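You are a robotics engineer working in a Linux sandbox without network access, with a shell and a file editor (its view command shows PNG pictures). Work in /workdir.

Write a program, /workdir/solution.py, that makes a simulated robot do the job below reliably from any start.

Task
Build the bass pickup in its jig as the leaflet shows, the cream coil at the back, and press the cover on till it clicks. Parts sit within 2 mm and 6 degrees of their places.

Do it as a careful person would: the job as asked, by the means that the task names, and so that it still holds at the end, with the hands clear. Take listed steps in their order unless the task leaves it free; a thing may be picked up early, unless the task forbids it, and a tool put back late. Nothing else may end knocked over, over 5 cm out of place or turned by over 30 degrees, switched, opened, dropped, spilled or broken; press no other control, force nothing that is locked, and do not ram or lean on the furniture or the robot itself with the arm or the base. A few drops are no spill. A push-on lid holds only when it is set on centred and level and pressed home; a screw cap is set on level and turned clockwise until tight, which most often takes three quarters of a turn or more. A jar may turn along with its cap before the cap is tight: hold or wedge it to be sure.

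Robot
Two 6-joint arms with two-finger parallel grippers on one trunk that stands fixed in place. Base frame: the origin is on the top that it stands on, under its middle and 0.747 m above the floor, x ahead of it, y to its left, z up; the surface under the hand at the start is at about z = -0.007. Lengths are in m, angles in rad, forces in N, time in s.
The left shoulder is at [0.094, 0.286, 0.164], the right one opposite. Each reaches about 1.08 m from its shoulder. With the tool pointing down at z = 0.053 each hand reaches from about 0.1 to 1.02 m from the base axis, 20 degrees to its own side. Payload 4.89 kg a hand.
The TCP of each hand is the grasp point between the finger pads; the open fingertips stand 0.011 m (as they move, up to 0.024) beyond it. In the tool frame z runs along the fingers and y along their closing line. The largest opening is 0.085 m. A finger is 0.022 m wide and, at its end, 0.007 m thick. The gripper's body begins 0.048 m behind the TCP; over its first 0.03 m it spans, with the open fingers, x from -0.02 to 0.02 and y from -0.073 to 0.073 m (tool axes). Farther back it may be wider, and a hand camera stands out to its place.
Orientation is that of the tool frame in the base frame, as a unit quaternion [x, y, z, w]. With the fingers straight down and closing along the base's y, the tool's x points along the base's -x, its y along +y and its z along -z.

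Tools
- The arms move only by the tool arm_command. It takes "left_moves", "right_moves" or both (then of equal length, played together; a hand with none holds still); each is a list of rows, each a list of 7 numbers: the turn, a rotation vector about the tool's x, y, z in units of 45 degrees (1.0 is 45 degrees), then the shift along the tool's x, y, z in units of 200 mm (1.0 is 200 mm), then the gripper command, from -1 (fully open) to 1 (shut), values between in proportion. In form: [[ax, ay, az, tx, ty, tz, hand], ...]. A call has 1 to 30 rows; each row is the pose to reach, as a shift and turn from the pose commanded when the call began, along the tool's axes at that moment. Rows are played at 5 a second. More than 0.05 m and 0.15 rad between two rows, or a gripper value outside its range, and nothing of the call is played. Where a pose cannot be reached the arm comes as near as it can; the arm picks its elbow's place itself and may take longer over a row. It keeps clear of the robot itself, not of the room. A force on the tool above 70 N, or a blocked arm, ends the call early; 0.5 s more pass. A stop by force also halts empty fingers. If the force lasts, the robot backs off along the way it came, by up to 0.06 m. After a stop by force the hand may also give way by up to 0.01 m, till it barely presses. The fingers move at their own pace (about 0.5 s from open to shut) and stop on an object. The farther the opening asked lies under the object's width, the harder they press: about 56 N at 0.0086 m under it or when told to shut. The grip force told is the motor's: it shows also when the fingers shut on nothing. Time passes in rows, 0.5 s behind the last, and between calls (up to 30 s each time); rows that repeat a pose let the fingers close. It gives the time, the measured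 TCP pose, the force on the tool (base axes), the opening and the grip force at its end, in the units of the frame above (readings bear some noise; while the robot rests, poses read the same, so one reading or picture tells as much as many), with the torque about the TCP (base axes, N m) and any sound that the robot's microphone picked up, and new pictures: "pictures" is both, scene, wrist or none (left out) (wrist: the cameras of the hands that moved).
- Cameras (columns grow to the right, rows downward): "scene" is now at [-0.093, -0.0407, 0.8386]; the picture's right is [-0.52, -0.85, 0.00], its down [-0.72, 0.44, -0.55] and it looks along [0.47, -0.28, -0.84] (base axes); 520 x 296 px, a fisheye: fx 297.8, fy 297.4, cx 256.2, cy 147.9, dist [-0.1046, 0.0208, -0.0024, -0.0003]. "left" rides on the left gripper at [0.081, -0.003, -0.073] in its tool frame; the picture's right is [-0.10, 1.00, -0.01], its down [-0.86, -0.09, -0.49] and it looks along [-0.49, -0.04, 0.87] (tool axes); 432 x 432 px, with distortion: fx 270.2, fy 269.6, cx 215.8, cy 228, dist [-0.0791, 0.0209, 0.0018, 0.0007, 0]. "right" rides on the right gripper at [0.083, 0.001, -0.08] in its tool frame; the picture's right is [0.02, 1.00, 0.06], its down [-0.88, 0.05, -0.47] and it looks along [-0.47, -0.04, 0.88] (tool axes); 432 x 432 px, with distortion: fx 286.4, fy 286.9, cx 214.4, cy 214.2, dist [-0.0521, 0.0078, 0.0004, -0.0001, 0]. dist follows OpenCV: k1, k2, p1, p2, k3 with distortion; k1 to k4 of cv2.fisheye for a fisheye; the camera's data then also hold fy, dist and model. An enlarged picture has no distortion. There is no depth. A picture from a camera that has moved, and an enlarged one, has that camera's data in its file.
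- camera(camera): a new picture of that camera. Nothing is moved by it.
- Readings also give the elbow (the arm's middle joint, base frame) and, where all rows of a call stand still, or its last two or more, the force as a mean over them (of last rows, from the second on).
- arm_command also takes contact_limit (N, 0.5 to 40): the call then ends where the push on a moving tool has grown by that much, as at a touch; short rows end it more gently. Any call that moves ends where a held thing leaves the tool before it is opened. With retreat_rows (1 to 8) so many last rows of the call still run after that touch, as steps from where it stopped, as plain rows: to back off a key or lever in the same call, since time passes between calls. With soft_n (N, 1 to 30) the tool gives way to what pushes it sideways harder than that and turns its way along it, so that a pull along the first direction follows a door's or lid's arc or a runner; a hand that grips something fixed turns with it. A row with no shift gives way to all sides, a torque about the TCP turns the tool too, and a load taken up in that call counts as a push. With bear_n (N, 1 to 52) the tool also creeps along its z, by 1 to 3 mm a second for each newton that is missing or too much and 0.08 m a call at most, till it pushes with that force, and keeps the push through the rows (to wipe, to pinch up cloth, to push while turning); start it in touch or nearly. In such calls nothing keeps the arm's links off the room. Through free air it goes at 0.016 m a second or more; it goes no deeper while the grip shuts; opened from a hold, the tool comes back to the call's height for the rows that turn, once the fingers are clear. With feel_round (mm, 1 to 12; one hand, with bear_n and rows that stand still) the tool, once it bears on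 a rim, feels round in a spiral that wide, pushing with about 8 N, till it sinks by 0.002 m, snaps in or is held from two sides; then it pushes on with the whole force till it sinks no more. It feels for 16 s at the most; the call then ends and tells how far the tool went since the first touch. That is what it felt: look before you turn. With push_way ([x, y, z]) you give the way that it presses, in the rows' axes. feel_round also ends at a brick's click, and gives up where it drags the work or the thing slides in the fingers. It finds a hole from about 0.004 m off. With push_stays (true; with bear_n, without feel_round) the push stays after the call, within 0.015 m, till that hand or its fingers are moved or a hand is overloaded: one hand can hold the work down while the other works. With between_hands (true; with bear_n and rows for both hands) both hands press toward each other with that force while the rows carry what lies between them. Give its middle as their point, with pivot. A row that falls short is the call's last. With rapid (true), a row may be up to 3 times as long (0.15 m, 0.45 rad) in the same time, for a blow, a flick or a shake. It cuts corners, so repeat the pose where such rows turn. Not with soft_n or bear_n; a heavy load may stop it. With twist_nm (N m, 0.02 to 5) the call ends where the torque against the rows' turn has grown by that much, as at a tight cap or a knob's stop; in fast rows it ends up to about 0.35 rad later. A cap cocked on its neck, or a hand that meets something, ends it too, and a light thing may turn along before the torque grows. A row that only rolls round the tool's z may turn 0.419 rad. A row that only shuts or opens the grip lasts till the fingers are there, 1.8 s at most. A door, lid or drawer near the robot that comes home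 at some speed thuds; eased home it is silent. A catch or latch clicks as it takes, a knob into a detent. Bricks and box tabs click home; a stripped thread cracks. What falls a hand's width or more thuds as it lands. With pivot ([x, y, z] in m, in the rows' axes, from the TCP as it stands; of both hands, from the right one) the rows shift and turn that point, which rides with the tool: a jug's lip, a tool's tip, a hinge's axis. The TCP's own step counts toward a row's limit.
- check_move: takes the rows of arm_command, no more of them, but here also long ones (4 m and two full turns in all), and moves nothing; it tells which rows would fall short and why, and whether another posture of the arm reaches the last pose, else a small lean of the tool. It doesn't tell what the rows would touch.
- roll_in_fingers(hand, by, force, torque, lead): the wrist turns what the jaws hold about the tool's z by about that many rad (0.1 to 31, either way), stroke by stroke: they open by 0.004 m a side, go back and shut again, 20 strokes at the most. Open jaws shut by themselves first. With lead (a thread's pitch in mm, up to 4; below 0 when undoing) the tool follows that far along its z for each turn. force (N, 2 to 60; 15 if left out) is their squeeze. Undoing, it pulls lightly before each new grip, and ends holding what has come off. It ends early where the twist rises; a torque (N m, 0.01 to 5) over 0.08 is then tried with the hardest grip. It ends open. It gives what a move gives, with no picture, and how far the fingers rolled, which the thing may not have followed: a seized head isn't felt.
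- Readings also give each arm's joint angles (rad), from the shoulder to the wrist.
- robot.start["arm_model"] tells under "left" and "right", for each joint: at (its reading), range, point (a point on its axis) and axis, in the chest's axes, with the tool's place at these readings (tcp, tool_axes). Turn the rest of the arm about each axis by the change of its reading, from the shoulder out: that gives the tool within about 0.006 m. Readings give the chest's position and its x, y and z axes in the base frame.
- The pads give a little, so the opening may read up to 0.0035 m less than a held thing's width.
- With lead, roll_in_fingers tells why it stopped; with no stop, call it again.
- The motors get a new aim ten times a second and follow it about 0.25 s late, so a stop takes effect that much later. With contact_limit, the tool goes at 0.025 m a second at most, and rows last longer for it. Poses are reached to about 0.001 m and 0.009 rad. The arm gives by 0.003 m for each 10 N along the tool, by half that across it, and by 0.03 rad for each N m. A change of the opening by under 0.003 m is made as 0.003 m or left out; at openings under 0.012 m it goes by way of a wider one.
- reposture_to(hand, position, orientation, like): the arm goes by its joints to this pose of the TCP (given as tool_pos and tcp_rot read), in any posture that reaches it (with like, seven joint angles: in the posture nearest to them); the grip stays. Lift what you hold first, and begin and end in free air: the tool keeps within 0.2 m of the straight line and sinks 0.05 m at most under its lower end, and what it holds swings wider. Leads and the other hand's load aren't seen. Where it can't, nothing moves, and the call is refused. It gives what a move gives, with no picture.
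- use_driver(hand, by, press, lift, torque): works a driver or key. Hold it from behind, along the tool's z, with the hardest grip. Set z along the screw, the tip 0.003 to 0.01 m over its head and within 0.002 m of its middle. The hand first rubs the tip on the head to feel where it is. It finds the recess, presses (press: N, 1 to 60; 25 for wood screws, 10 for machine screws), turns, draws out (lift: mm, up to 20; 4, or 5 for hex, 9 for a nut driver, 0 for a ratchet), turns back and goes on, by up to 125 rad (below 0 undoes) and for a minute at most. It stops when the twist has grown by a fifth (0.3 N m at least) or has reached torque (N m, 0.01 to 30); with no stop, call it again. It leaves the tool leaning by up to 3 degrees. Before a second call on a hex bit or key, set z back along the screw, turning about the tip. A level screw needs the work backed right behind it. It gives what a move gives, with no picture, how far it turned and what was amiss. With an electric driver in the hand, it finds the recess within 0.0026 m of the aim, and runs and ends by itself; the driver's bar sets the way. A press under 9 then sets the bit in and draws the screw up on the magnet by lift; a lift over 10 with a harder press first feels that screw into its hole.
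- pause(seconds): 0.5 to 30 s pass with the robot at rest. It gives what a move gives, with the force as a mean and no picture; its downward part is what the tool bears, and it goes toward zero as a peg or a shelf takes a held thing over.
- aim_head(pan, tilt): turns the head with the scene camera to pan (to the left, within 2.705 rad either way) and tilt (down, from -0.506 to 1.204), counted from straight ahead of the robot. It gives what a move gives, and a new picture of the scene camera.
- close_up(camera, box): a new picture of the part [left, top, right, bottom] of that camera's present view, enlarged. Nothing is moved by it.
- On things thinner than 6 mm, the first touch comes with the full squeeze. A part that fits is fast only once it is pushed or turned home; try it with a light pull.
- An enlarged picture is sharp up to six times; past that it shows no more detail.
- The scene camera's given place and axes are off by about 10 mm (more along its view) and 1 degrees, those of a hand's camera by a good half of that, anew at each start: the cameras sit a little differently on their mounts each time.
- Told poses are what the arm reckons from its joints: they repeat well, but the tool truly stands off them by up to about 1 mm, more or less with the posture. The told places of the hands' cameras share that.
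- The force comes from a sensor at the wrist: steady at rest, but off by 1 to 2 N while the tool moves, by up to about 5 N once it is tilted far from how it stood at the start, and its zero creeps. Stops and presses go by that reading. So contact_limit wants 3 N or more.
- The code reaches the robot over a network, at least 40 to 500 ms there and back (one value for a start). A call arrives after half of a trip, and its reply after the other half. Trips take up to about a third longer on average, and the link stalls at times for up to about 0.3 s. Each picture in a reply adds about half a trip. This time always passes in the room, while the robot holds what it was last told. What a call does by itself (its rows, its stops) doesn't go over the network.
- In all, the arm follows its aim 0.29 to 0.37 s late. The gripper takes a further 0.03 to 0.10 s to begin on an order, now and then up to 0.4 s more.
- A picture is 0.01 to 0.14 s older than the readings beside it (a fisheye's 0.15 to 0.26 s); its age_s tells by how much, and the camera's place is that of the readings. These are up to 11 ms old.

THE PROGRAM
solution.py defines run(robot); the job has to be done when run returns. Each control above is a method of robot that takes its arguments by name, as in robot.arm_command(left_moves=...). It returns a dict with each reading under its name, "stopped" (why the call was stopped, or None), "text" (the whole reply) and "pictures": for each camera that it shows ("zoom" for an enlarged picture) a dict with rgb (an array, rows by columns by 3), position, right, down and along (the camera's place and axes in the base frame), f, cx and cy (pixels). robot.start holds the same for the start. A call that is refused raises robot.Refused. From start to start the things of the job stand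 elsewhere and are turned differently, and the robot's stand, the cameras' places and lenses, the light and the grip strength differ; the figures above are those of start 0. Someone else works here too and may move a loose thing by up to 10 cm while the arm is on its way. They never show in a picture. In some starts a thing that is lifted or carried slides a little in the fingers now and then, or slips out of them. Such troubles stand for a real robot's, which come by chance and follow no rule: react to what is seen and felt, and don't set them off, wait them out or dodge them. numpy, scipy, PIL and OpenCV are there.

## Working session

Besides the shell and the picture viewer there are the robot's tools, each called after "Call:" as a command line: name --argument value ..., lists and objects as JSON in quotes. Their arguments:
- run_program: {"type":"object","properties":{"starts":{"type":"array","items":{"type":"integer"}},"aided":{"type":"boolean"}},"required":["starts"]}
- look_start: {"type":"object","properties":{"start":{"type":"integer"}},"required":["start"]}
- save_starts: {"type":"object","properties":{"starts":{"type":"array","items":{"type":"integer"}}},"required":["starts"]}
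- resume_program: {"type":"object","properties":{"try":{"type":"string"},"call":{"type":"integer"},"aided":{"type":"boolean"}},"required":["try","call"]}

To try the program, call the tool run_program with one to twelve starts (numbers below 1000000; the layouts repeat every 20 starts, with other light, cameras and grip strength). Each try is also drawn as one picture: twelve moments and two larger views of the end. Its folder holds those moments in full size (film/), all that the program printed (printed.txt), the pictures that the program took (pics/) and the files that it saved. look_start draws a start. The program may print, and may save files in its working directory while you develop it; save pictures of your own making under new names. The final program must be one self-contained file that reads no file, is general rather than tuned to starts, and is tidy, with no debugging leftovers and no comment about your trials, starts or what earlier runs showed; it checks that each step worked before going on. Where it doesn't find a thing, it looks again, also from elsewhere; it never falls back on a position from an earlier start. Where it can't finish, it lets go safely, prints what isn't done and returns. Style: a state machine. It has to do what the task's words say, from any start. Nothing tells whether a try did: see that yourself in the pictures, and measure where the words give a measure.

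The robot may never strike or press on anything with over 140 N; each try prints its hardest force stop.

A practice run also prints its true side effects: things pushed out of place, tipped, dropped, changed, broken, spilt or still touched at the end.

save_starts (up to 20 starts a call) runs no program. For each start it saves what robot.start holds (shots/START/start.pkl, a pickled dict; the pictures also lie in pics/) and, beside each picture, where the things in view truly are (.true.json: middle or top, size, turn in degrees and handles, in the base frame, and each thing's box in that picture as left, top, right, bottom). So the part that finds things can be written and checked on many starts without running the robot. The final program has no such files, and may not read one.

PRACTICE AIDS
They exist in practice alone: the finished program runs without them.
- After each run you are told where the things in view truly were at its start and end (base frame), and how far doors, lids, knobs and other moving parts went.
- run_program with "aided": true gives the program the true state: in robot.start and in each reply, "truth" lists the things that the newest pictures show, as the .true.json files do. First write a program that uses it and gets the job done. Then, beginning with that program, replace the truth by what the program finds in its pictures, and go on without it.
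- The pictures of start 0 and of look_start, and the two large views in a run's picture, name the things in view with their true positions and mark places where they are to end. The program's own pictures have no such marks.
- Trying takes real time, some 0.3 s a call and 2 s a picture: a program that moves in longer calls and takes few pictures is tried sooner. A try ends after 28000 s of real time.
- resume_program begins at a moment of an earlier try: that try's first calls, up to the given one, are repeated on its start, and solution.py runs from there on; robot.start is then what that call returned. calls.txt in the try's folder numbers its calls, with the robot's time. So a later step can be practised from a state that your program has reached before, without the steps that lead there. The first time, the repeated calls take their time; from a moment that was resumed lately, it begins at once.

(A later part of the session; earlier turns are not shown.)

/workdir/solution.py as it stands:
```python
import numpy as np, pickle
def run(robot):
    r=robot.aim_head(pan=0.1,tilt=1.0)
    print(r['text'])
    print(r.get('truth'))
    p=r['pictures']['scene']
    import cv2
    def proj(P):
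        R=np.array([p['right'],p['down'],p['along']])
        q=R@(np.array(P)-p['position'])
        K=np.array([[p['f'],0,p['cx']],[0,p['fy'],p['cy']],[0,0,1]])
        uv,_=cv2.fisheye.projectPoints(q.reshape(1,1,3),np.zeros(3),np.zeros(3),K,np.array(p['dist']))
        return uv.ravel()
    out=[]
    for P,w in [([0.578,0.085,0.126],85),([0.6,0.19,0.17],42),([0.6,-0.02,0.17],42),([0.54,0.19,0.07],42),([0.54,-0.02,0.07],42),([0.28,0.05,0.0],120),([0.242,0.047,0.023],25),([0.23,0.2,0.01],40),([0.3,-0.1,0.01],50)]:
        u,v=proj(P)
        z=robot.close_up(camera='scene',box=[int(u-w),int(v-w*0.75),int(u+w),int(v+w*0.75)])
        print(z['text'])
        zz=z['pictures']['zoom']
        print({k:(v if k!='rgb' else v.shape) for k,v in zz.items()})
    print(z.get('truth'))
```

```bash
cd /workdir; ls -R runs/003_start0; cat runs/003_start0/calls.txt; head -c 2500 runs/003_start0/printed.txt; cat > mont.py <<'E'
import sys,glob
from PIL import Image, ImageDraw
out=sys.argv[1]; cols=int(sys.argv[2]); size=int(sys.argv[3]); fs=sys.argv[4:]
rows=(len(fs)+cols-1)//cols
W=Image.new('RGB',(cols*size,rows*size))
for i,f in enumerate(fs):
    im=Image.open(f).convert('RGB'); s=size/max(im.size)
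    im=im.resize((int(im.size[0]*s),int(im.size[1]*s)),Image.BICUBIC)
    ImageDraw.Draw(im).text((2,2),'/'.join(f.split('/')[-3:]).replace('pics/',''),fill=(255,255,0))
    W.paste(im,((i%cols)*size,(i//cols)*size))
W.save(out)
E
python3 mont.py pics/m.png 2 780 $(ls runs/003_start0/pics/*zoom*.png | sed -n 2,5p);  python3 mont.py pics/m2.png 2 780 $(ls runs/003_start0/pics/*zoom*.png | sed -n 6,9p); python3 mont.py pics/m0.png 1 1040 $(ls runs/003_start0/pics/*zoom*.png | sed -n 1p)
```

```text
runs/003_start0:
calls.txt
film
film.png
pics
printed.txt
solution.py

runs/003_start0/film:
00_0s.png
01_0s.png
02_0s.png
03_2s.png
04_2s.png
05_2s.png
06_2s.png
07_2s.png
08_2s.png
09_3s.png
10_3s.png
11_3s.png

runs/003_start0/pics:
000_left.json
000_left.png
000_right.json
000_right.png
000_scene.json
000_scene.png
001_scene.json
001_scene.png
002_zoom.json
002_zoom.png
003_zoom.json
003_zoom.png
004_zoom.json
004_zoom.png
005_zoom.json
005_zoom.png
006_zoom.json
006_zoom.png
007_zoom.json
007_zoom.png
008_zoom.json
008_zoom.png
009_zoom.json
009_zoom.png
010_zoom.json
010_zoom.png
1 1.5 s aim_head
2 1.7 s close_up
3 1.8 s close_up
4 1.9 s close_up
5 2.1 s close_up
6 2.2 s close_up
7 2.3 s close_up
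8 2.5 s close_up
9 2.6 s close_up
10 2.8 s close_up
time_s: 1.5
left_tool_pos: [0.5299, 0.4011, 0.297]
left_tcp_rot: [0.0, 1.0, -0.001, -0.002]
left_force: [-0.2, 0.0, -0.1]
left_moment: [-0.01, -0.03, 0.0]
left_opening: 0.0851
left_gripper_force: 0.1
left_joint angles: [-0.25, -0.089, 0.0, 1.782, 1.689, 1.569, -0.25]
left_elbow: [0.0252, 0.4039, 0.5871]
right_tool_pos: [0.554, -0.0892, 0.2803]
right_tcp_rot: [0.0, 1.0, 0.001, 0.001]
right_force: [-0.1, -0.2, -0.2]
right_moment: [0.03, -0.01, 0.01]
right_opening: 0.0851
right_gripper_force: 0.1
right_joint angles: [0.363, 0.215, 0.0, 1.503, 1.719, 1.569, 0.361]
right_elbow: [0.1419, -0.3811, 0.5791]
chest position: [-0.0, -0.0, 0.1642]
chest axes: [[1.0, 0.0, 0.0], [0.0, 1.0, 0.0], [0.0, 0.0, 1.0]]
head pan, tilt: [0.098, 1.0]
[{'name': 'bar magnet', 'centre': [0.169, 0.219, 0.015], 'size': [0.07, 0.011, 0.007], 'yaw': -121.0, 'tilt': 0, 'foot_top_z': [0.011, 0.018]}, {'name': 'cream coil', 'centre': [0.229, 0.222, 0.011], 'size': [0.079, 0.021, 0.013], 'yaw': -87.0, 'tilt': 0, 'foot_top_z': [0.005, 0.017]}, {'name': 'black coil', 'centre': [0.305, 0.167, 0.011], 'size': [0.079, 0.021, 0.013], 'yaw': -32.0, 'tilt': 0, 'foot_top_z': [0.005, 0.017]}, {'name': 'pickup cover', 'centre': [0.343, -0.011, 0.016], 'size': [0.087, 0.049, 0.023], 'yaw': -175.0, 'tilt': 0, 'foot_top_z': [0.005, 0.028]}, {'name': 'pickup leaflet', 'centre': [0.578, 0.085, 0.126], 'size': [0.42, 0.193, 0.265], 'yaw': -95.0, 'tilt': 0, 'foot_top_z': [-0.007, 0.259]}, {'name': 'blue band t-shirt', 'centre': [0.654, 0.458, 0.035], 'corners': [[0.598, 0.333, -0.002], [0.746, 0.398, 0.048], [0.713, 0.566, 0.014], [0.511, 0.522, -0.004]], 'top_z': 0.124, 'own_corners': [[0.639, 0.569, -0.005], [0.677, 0.442, -0.005], [0.526, 0.545, -0.005], [0.713, 0.533,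 -0.006]], 'lies_open': 0.13, 'neck': [0.629, 0.331, -0.004]}, {'name': 'pickup kit board', 'centre': [0.284, 0.049, 0.006], 'size': [0.591, 0.305, 0.026], 'yaw': -87.0, 'tilt': 0, 'foot_top_z': [-0.007, 0.019]}, {'name': 'pickup base plate', 'centre': [0.242, 0.047, 0.023], 'size': [0.096, 0.054, 0.015], 'yaw': -87.0, 'tilt': 0, 'foot_top_z': [0.016, 0.031]}]
2.73 times; it has an f, cx and cy of its own
{'position': array([-0.0825,  0.0077,  0.838 ]), 'right': array([ 0.0986, -0.9951,  0.    ]), 'down': array([-0.8374, -0.0829, -0.5403]), 'along': array([ 0.5377,  0.0533, -0.8415]), 'f': 812.0, 'cx': 273.6, 'cy': 426.6, 'age_s': 0.218, 'rgb': (520, 520, 3)}
5.70 times; it has an f, cx and cy of its own
{'position': array([-0.0825,  0.0077, 
```

View /workdir/pics/m0.png

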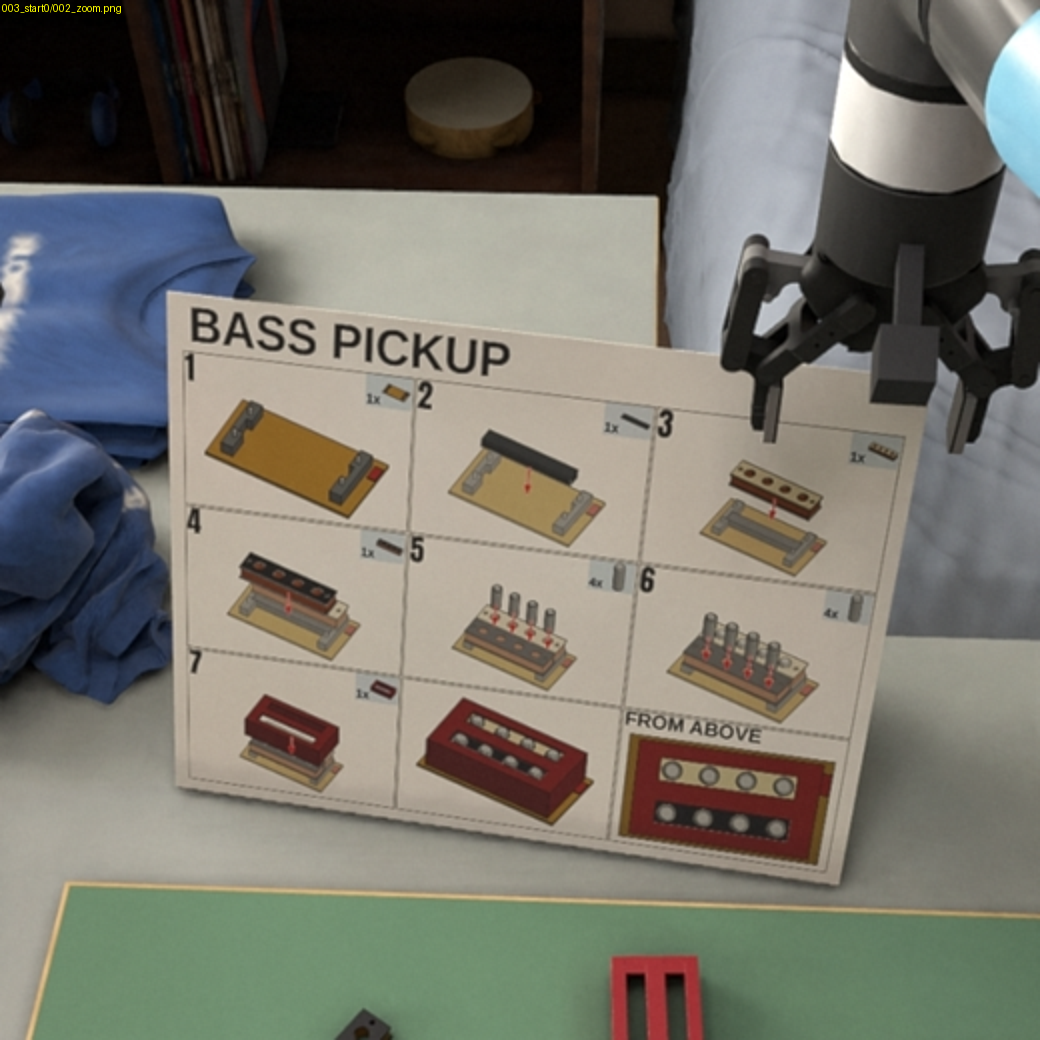

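View /workdir/pics/m2.png

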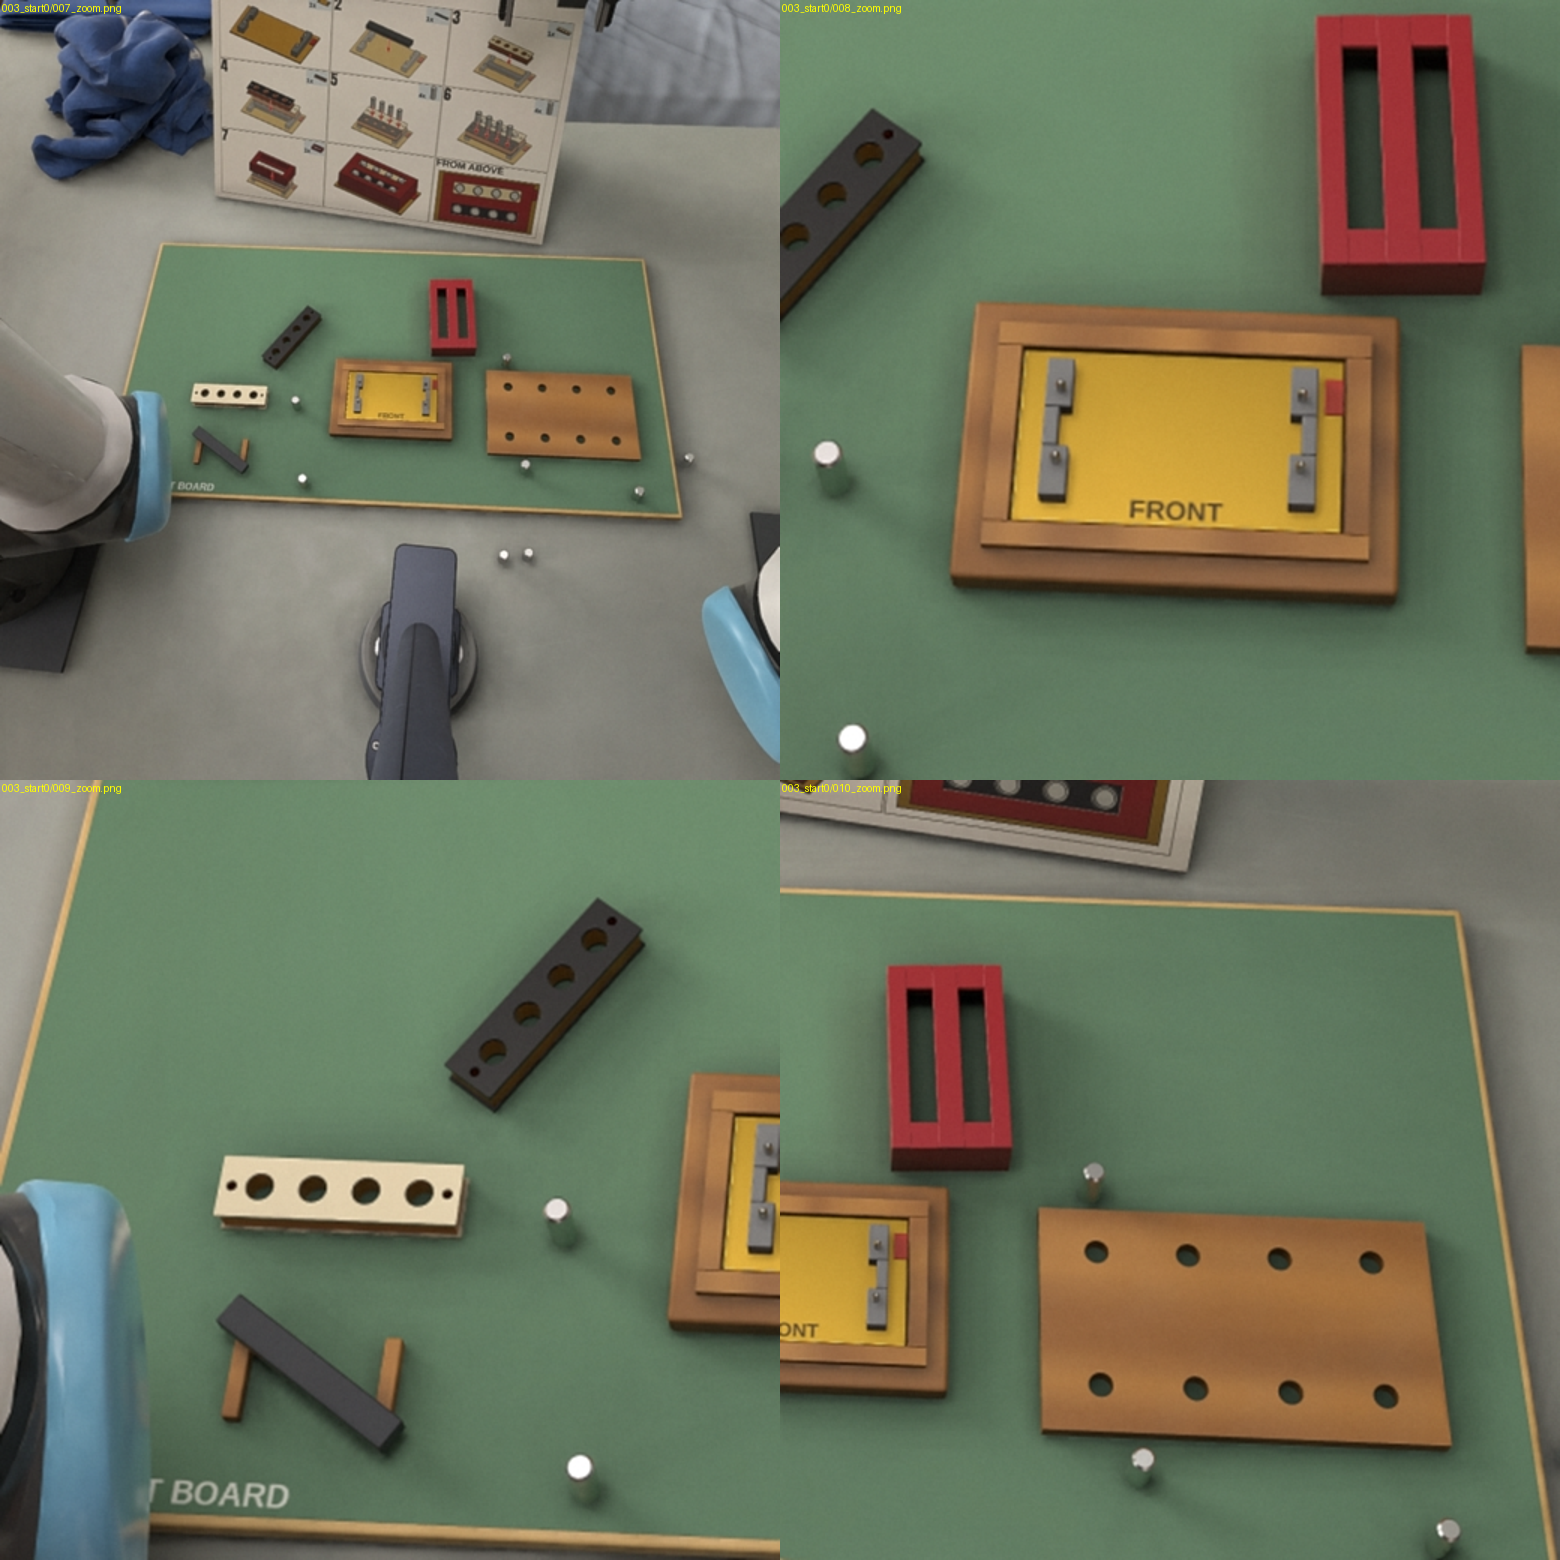

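View /workdir/pics/m.png

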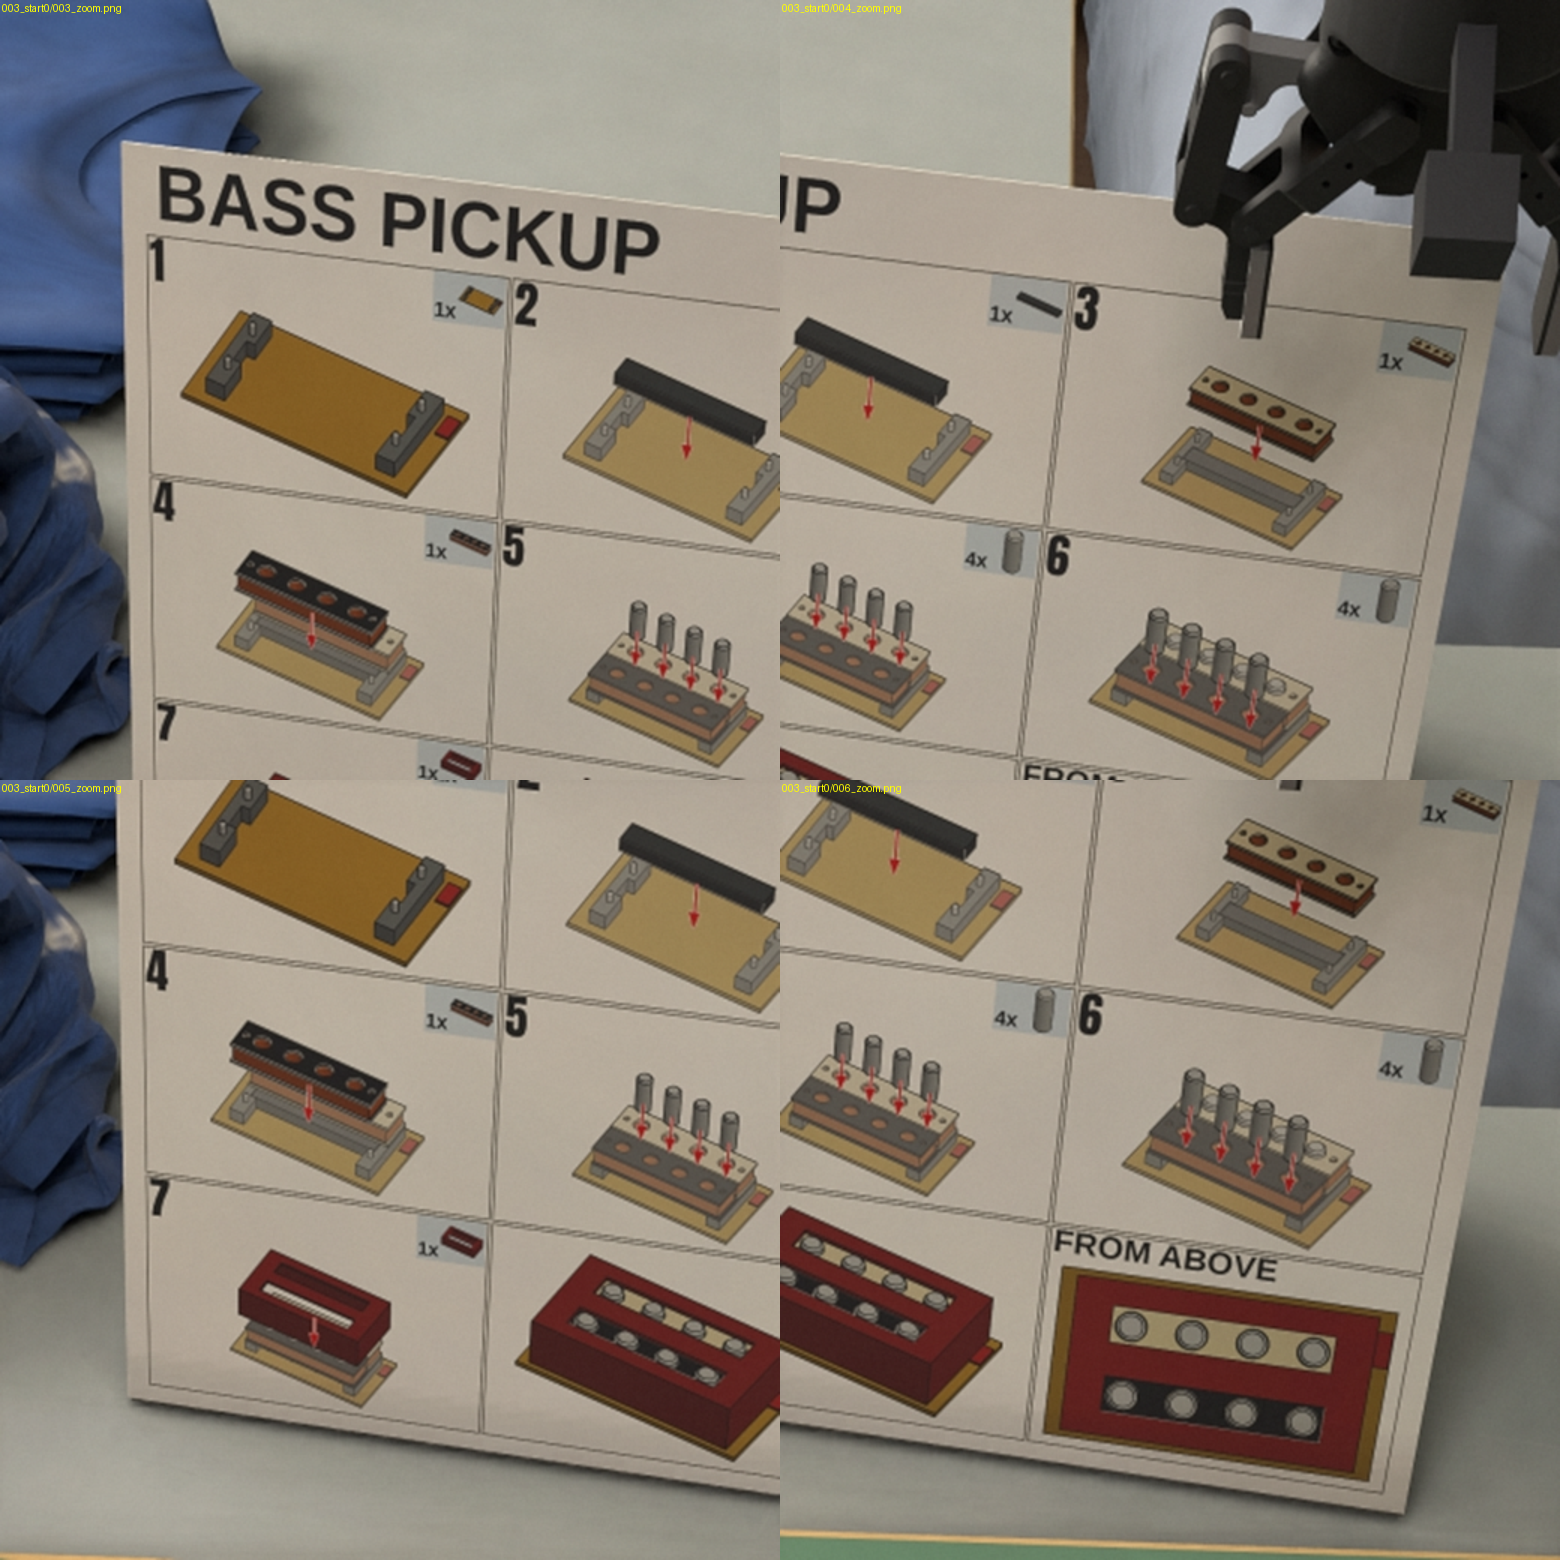

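View /workdir/runs/003_start0/film.png

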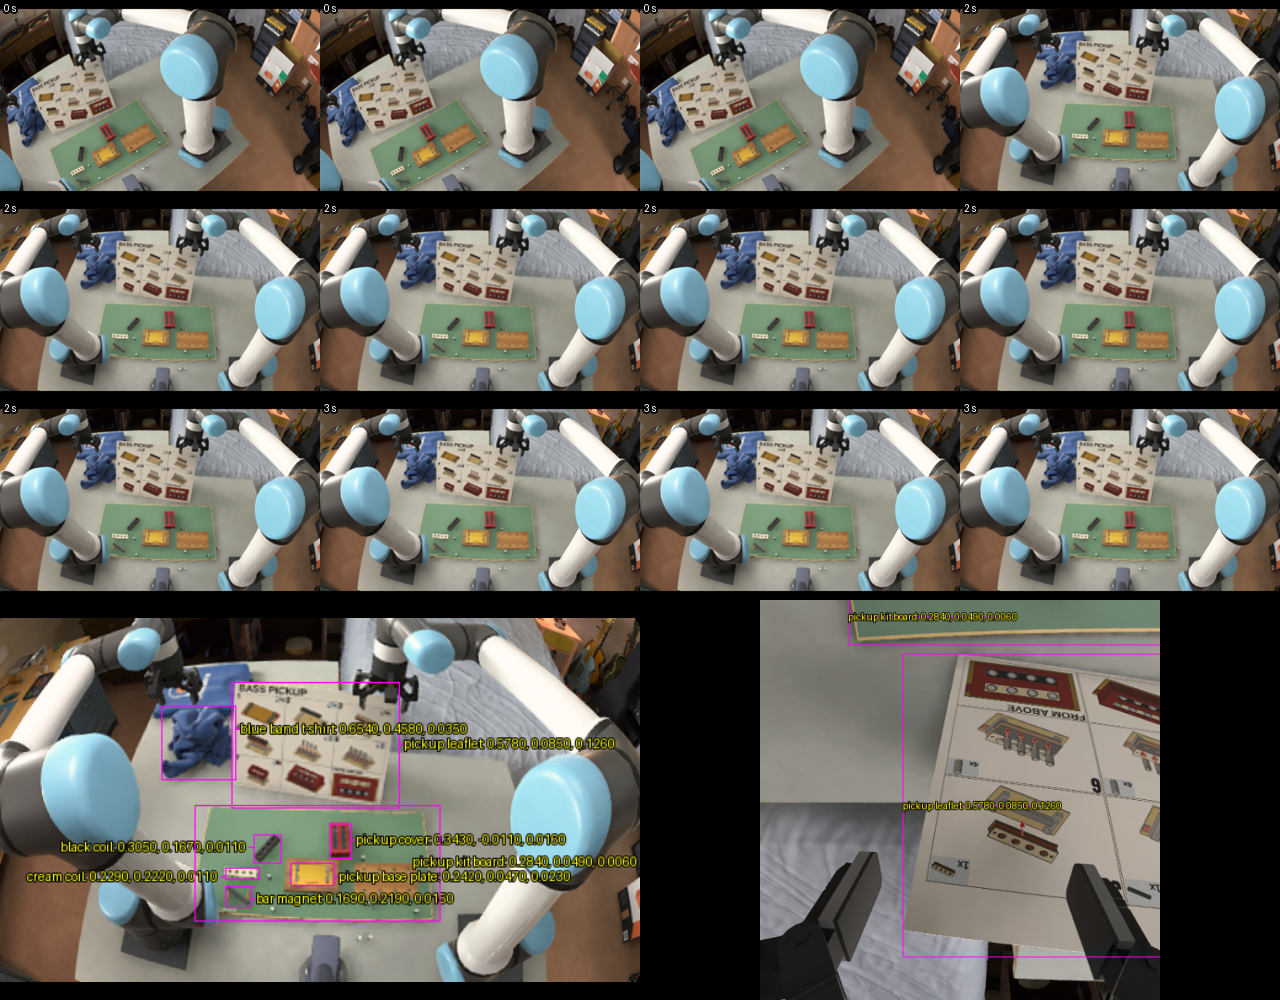

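```bash
mkdir -p /workdir/dev; cd /workdir; cat > dev/lib0.py <<'E'
import numpy as np, pickle, cv2
from scipy.spatial.transform import Rotation as Rot
DOWN=np.diag([-1.,1,-1])
def rz(a): return Rot.from_rotvec([0,0,a]).as_matrix()
def down(yaw,pitch=0,roll=0): return rz(yaw)@DOWN@Rot.from_rotvec([roll,pitch,0]).as_matrix()
LOG=[]
class Arm:
    def __init__(s,robot,side):
        s.robot=robot; s.side=side; s.g=-1; s.take(robot.start); s.cp=s.p.copy(); s.cR=s.R.copy()
    def take(s,r):
        s.r=r; s.p=np.array(r[s.side+'_tool_pos']); s.R=Rot.from_quat(r[s.side+'_tcp_rot']).as_matrix()
    def go(s,p=None,R=None,g=None,step=0.04,hold=0,**kw):
        p=s.cp if p is None else np.array(p,float); R=s.cR if R is None else R
        if g is not None: s.g=g
        d=s.cR.T@(p-s.cp); w=Rot.from_matrix(s.cR.T@R).as_rotvec()
        n=max(1,int(np.ceil(max(np.linalg.norm(d)/step,np.linalg.norm(w)/0.14))))
        rows=[[*(w*k/n/(np.pi/4)),*(d*k/n/0.2),s.g] for k in list(range(1,n+1))+[n]*hold]
        r=s.robot.arm_command(**{s.side+'_moves':[[float(x) for x in q] for q in rows]},**kw)
        s.take(r); s.cp=p; s.cR=R
        print('go',s.side,np.round(p,4),'err mm',np.round((s.p-p)*1e3,2),'mrad',np.round(Rot.from_matrix(s.R@R.T).as_rotvec()*1e3,1),'F',r[s.side+'_force'],'M',r[s.side+'_moment'],'open',r[s.side+'_opening'],r[s.side+'_gripper_force'],'t',r['time_s'],r['stopped'],r[s.side+'_joint angles'])
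        if r['stopped']: print(r['text']); s.cp=s.p.copy(); s.cR=s.R.copy()
        return r
    def cam(s,tag=''):
        r=s.robot.camera(camera=s.side); s.pic=r['pictures'][s.side]
        s.tc=s.R.T@(s.pic['position']-s.p); s.Rc=s.R.T@np.array([s.pic['right'],s.pic['down'],s.pic['along']]).T
        LOG.append(dict(tag=tag,pic=s.pic,p=s.p,R=s.R,side=s.side,truth=r.get('truth'),opening=s.r[s.side+'_opening']))
        return r
    def zoom(s,P,size,tag=''):
        c=s.pic; q=(s.R@s.Rc).T@(np.array(P)-s.p-s.R@s.tc)
        K=np.array([[c['f'],0,c['cx']],[0,c['fy'],c['cy']],[0,0,1]])
        u,v=cv2.projectPoints(q.reshape(1,3),np.zeros(3),np.zeros(3),K,np.array(c['dist']))[0].ravel()
        w=c['f']*size/2/q[2]
        u=np.clip(u,w,432-w); v=np.clip(v,w,432-w)
        box=[int(u-w),int(v-w),int(u+w),int(v+w)]
        r=s.robot.close_up(camera=s.side,box=box); z=r['pictures']['zoom']
        print('zoom',tag,box,r['text'],{k:(v if k!='rgb' else v.shape) for k,v in z.items()})
        LOG.append(dict(tag=tag,pic=z,p=s.p,R=s.R,side=s.side,truth=r.get('truth'),box=box,opening=s.r[s.side+'_opening']))
        return r
def thing(r,name): return [t for t in r['truth'] if t['name']==name]
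E
cat dev/lib0.py - > solution.py <<'E'
def run(robot):
    A=Arm(robot,'right')
    J=np.array(thing(robot.start,'pickup base plate')[0]['centre'])
    A.go(A.p+[0,0,0.05],down(0))
    A.go([0.3,0,0.33])
    A.go(J+[0.03,0,0.12]); r=A.cam('wide'); print(r.keys(), r['text'])
    for d in [0.0002,0.0002,0.0005,-0.0005,0.001,-0.002,0,0]:
        A.go(A.cp+[d,d,0])
    for g in [-0.5,0,0.5,0.7,0.8,1,0.6,-1]:
        A.go(g=g)
    for yaw in [0,0.8,1.57,-0.8,-1.57]:
        R=down(yaw)
        A.go(J+[0,0,0.06]-R[:,0]*0.055,R,hold=1); A.cam('jigwide'); A.zoom(J,0.13,'jig')
        A.go(J+[0,0,0.04]+R[:,0]*0.01,R,hold=1); A.zoom(J,0.13,'jig')
    for pitch,roll in [(0.4,0),(-0.4,0),(0,0.4),(0,-0.4)]:
        R=down(0,pitch,roll)
        A.go(J-R[:,2]*0.08-R[:,0]*0.03,R,hold=1); A.zoom(J,0.13,'jig')
    A.go(J+[0,0,0.1],down(0))
    for name in ['pickup cover','black coil','cream coil','bar magnet']:
        t=thing(robot.start,name)[0]; P=np.array(t['centre'])
        yaw=(np.radians(t['yaw'])+0.7)%np.pi-0.7
        for yw in (yaw,yaw+(1.57 if yaw<0.7 else -1.57)):
            R=down(yw)
            A.go(P+[0,0,0.07]-R[:,0]*0.055,R,hold=1); A.zoom(P,0.12,name)
            A.go(P+[0,0,0.05]+R[:,0]*0.01,R,hold=1); A.zoom(P,0.12,name)
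    pickle.dump(LOG,open('log.pkl','wb'))
E
```

```text
(no output)
```

Call:
run_program --starts '[0]' --aided true

```text
start 0: the program ran to its end; ended at 86 s after 86 calls; force stops 0; side effects: none; picture: runs/004_start0/film.png
truly, at the start (base frame, m): bar magnet middle [0.169, 0.219, 0.015], turned -121.0 degrees; cream coil middle [0.229, 0.222, 0.011], turned -87.0 degrees; black coil middle [0.305, 0.167, 0.011], turned -32.0 degrees; pickup cover middle [0.343, -0.011, 0.016], turned -175.0 degrees; pickup leaflet middle [0.578, 0.085, 0.126], turned -95.0 degrees; blue band t-shirt middle [0.654, 0.458, 0.035], its own corners (two of the hem, then the upper outer ends) [[0.639, 0.569, -0.005], [0.677, 0.442, -0.005], [0.526, 0.545, -0.005], [0.713, 0.533, -0.006]], the middle of its top edge [0.629, 0.331, -0.004], 13% lying open; pickup kit board middle [0.284, 0.049, 0.006], turned -87.0 degrees; pickup base plate middle [0.242, 0.047, 0.023], turned -87.0 degrees
truly, at the end (base frame, m): bar magnet middle [0.169, 0.219, 0.015], turned -121.0 degrees; cream coil middle [0.229, 0.222, 0.011], turned -87.0 degrees; black coil middle [0.305, 0.167, 0.011], turned -32.0 degrees; pole piece middle [0.144, 0.128, 0.016], turned 3.0 degrees; pole piece middle [0.225, 0.149, 0.016], turned -129.0 degrees; pickup cover middle [0.343, -0.011, 0.016], turned -175.0 degrees; pickup base plate middle [0.242, 0.047, 0.023], turned -87.0 degrees; pickup kit board middle [0.284, 0.049, 0.006], turned -87.0 degrees; blue band t-shirt middle [0.654, 0.458, 0.035], its own corners (two of the hem, then the upper outer ends) [[0.639, 0.569, -0.005], [0.677, 0.442, -0.005], [0.526, 0.545, -0.005], [0.713, 0.533, -0.006]], the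 middle of its top edge [0.629, 0.331, -0.004], 13% lying open; pickup leaflet middle [0.578, 0.085, 0.126], turned -95.0 degrees
 357] 1.79 times; it has an f, cx and cy of its own {'position': array([0.1467, 0.2023, 0.1359]), 'right': array([ 0.0719,  0.9959, -0.0551]), 'down': array([ 0.883 , -0.0378,  0.4679]), 'along': array([ 0.4639, -0.0822, -0.8821]), 'f': 511.9, 'cx': 100.4, 'cy': 167.9, 'age_s': 0.048, 'rgb': (432, 432, 3)}
go right [0.1973 0.2661 0.085 ] err mm [ 23.67 -43.44 -14.3 ] mrad [   0.     0.  -540.8] F [-0.4, -0.8, -0.4] M [0.13, -0.09, -0.01] open 0.0848 0.2 t 82.4 None [1.122, 0.546, 0.0, 1.602, 2.149, 1.571, 0.634]
zoom bar magnet [144, 21, 399, 275] 1.63 times; it has an f, cx and cy of its own {'position': array([0.1472, 0.1842, 0.1504]), 'right': array([-0.4856,  0.8723, -0.0577]), 'down': array([0.7585, 0.4534, 0.4682]), 'along': array([ 0.4345,  0.1836, -0.8817]), 'f': 466.5, 'cx': 117.7, 'cy': 329.5, 'age_s': 0.038, 'rgb': (432, 432, 3)}
go right [0.1638 0.2104 0.065 ] err mm [57.15 12.17  5.7 ] mrad [   0.     0.  -543.2] F [-0.1, -1.2, -0.3] M [0.18, -0.04, -0.01] open 0.0848 0.2 t 83.5 None [1.122, 0.546, 0.0, 1.604, 2.15, 1.571, 0.634]
zoom bar magnet [144, 21, 399, 275] 1.63 times; it has an f, cx and cy of its own {'position': array([0.1472, 0.1842, 0.1504]), 'right': array([-0.4849,  0.8727, -0.0576]), 'down': array([0.7589, 0.4526, 0.4682]), 'along': array([ 0.4347,  0.1833, -0.8817]), 'f': 466.5, 'cx': 117.7, 'cy': 329.5, 'age_s': 0.032, 'rgb': (432, 432, 3)}
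go right [0.2162 0.1907 0.085 ] err mm [12.93 21.79 -9.6 ] mrad [ 2.000e+00 -5.000e-01  6.703e+02] F [-0.7, -0.2, -0.4] M [0.03, -0.1, -0.02] open 0.0848 0.1 t 85.1 None [1.103, 0.524, 0.0, 1.627, 2.15, 1.569, 0.974]
zoom bar magnet [130, 0, 386, 256] 1.62 times; it has an f, cx and cy of its own {'position': array([0.1464, 0.2025, 0.1551]), 'right': array([-0.1496,  0.9872, -0.0561]), 'down': array([0.8697, 0.1584, 0.4674]), 'along': array([ 0.4702,  0.0211, -0.8824]), 'f': 463.5, 'cx': 141.0, 'cy': 362.8, 'age_s': 0.038, 'rgb': (432, 432, 3)}
go right [0.1604 0.2241 0.065 ] err mm [ 68.58 -11.64  10.3 ] mrad [ 2.000e+00 -5.000e-01  6.703e+02] F [-0.5, -0.1, -0.1] M [0.02, -0.05, -0.01] open 0.0848 0.1 t 86.1 None [1.103, 0.524, 0.0, 1.627, 2.15, 1.571, 0.972]
zoom bar magnet [130, 0, 386, 256] 1.62 times; it has an f, cx and cy of its own {'position': array([0.1464, 0.2025, 0.1551]), 'right': array([-0.1503,  0.9871, -0.0562]), 'down': array([0.8696, 0.159 , 0.4674]), 'along': array([ 0.4702,  0.0213, -0.8823]), 'f': 463.5, 'cx': 141.0, 'cy': 362.8, 'age_s': 0.029, 'rgb': (432, 432, 3)}
```

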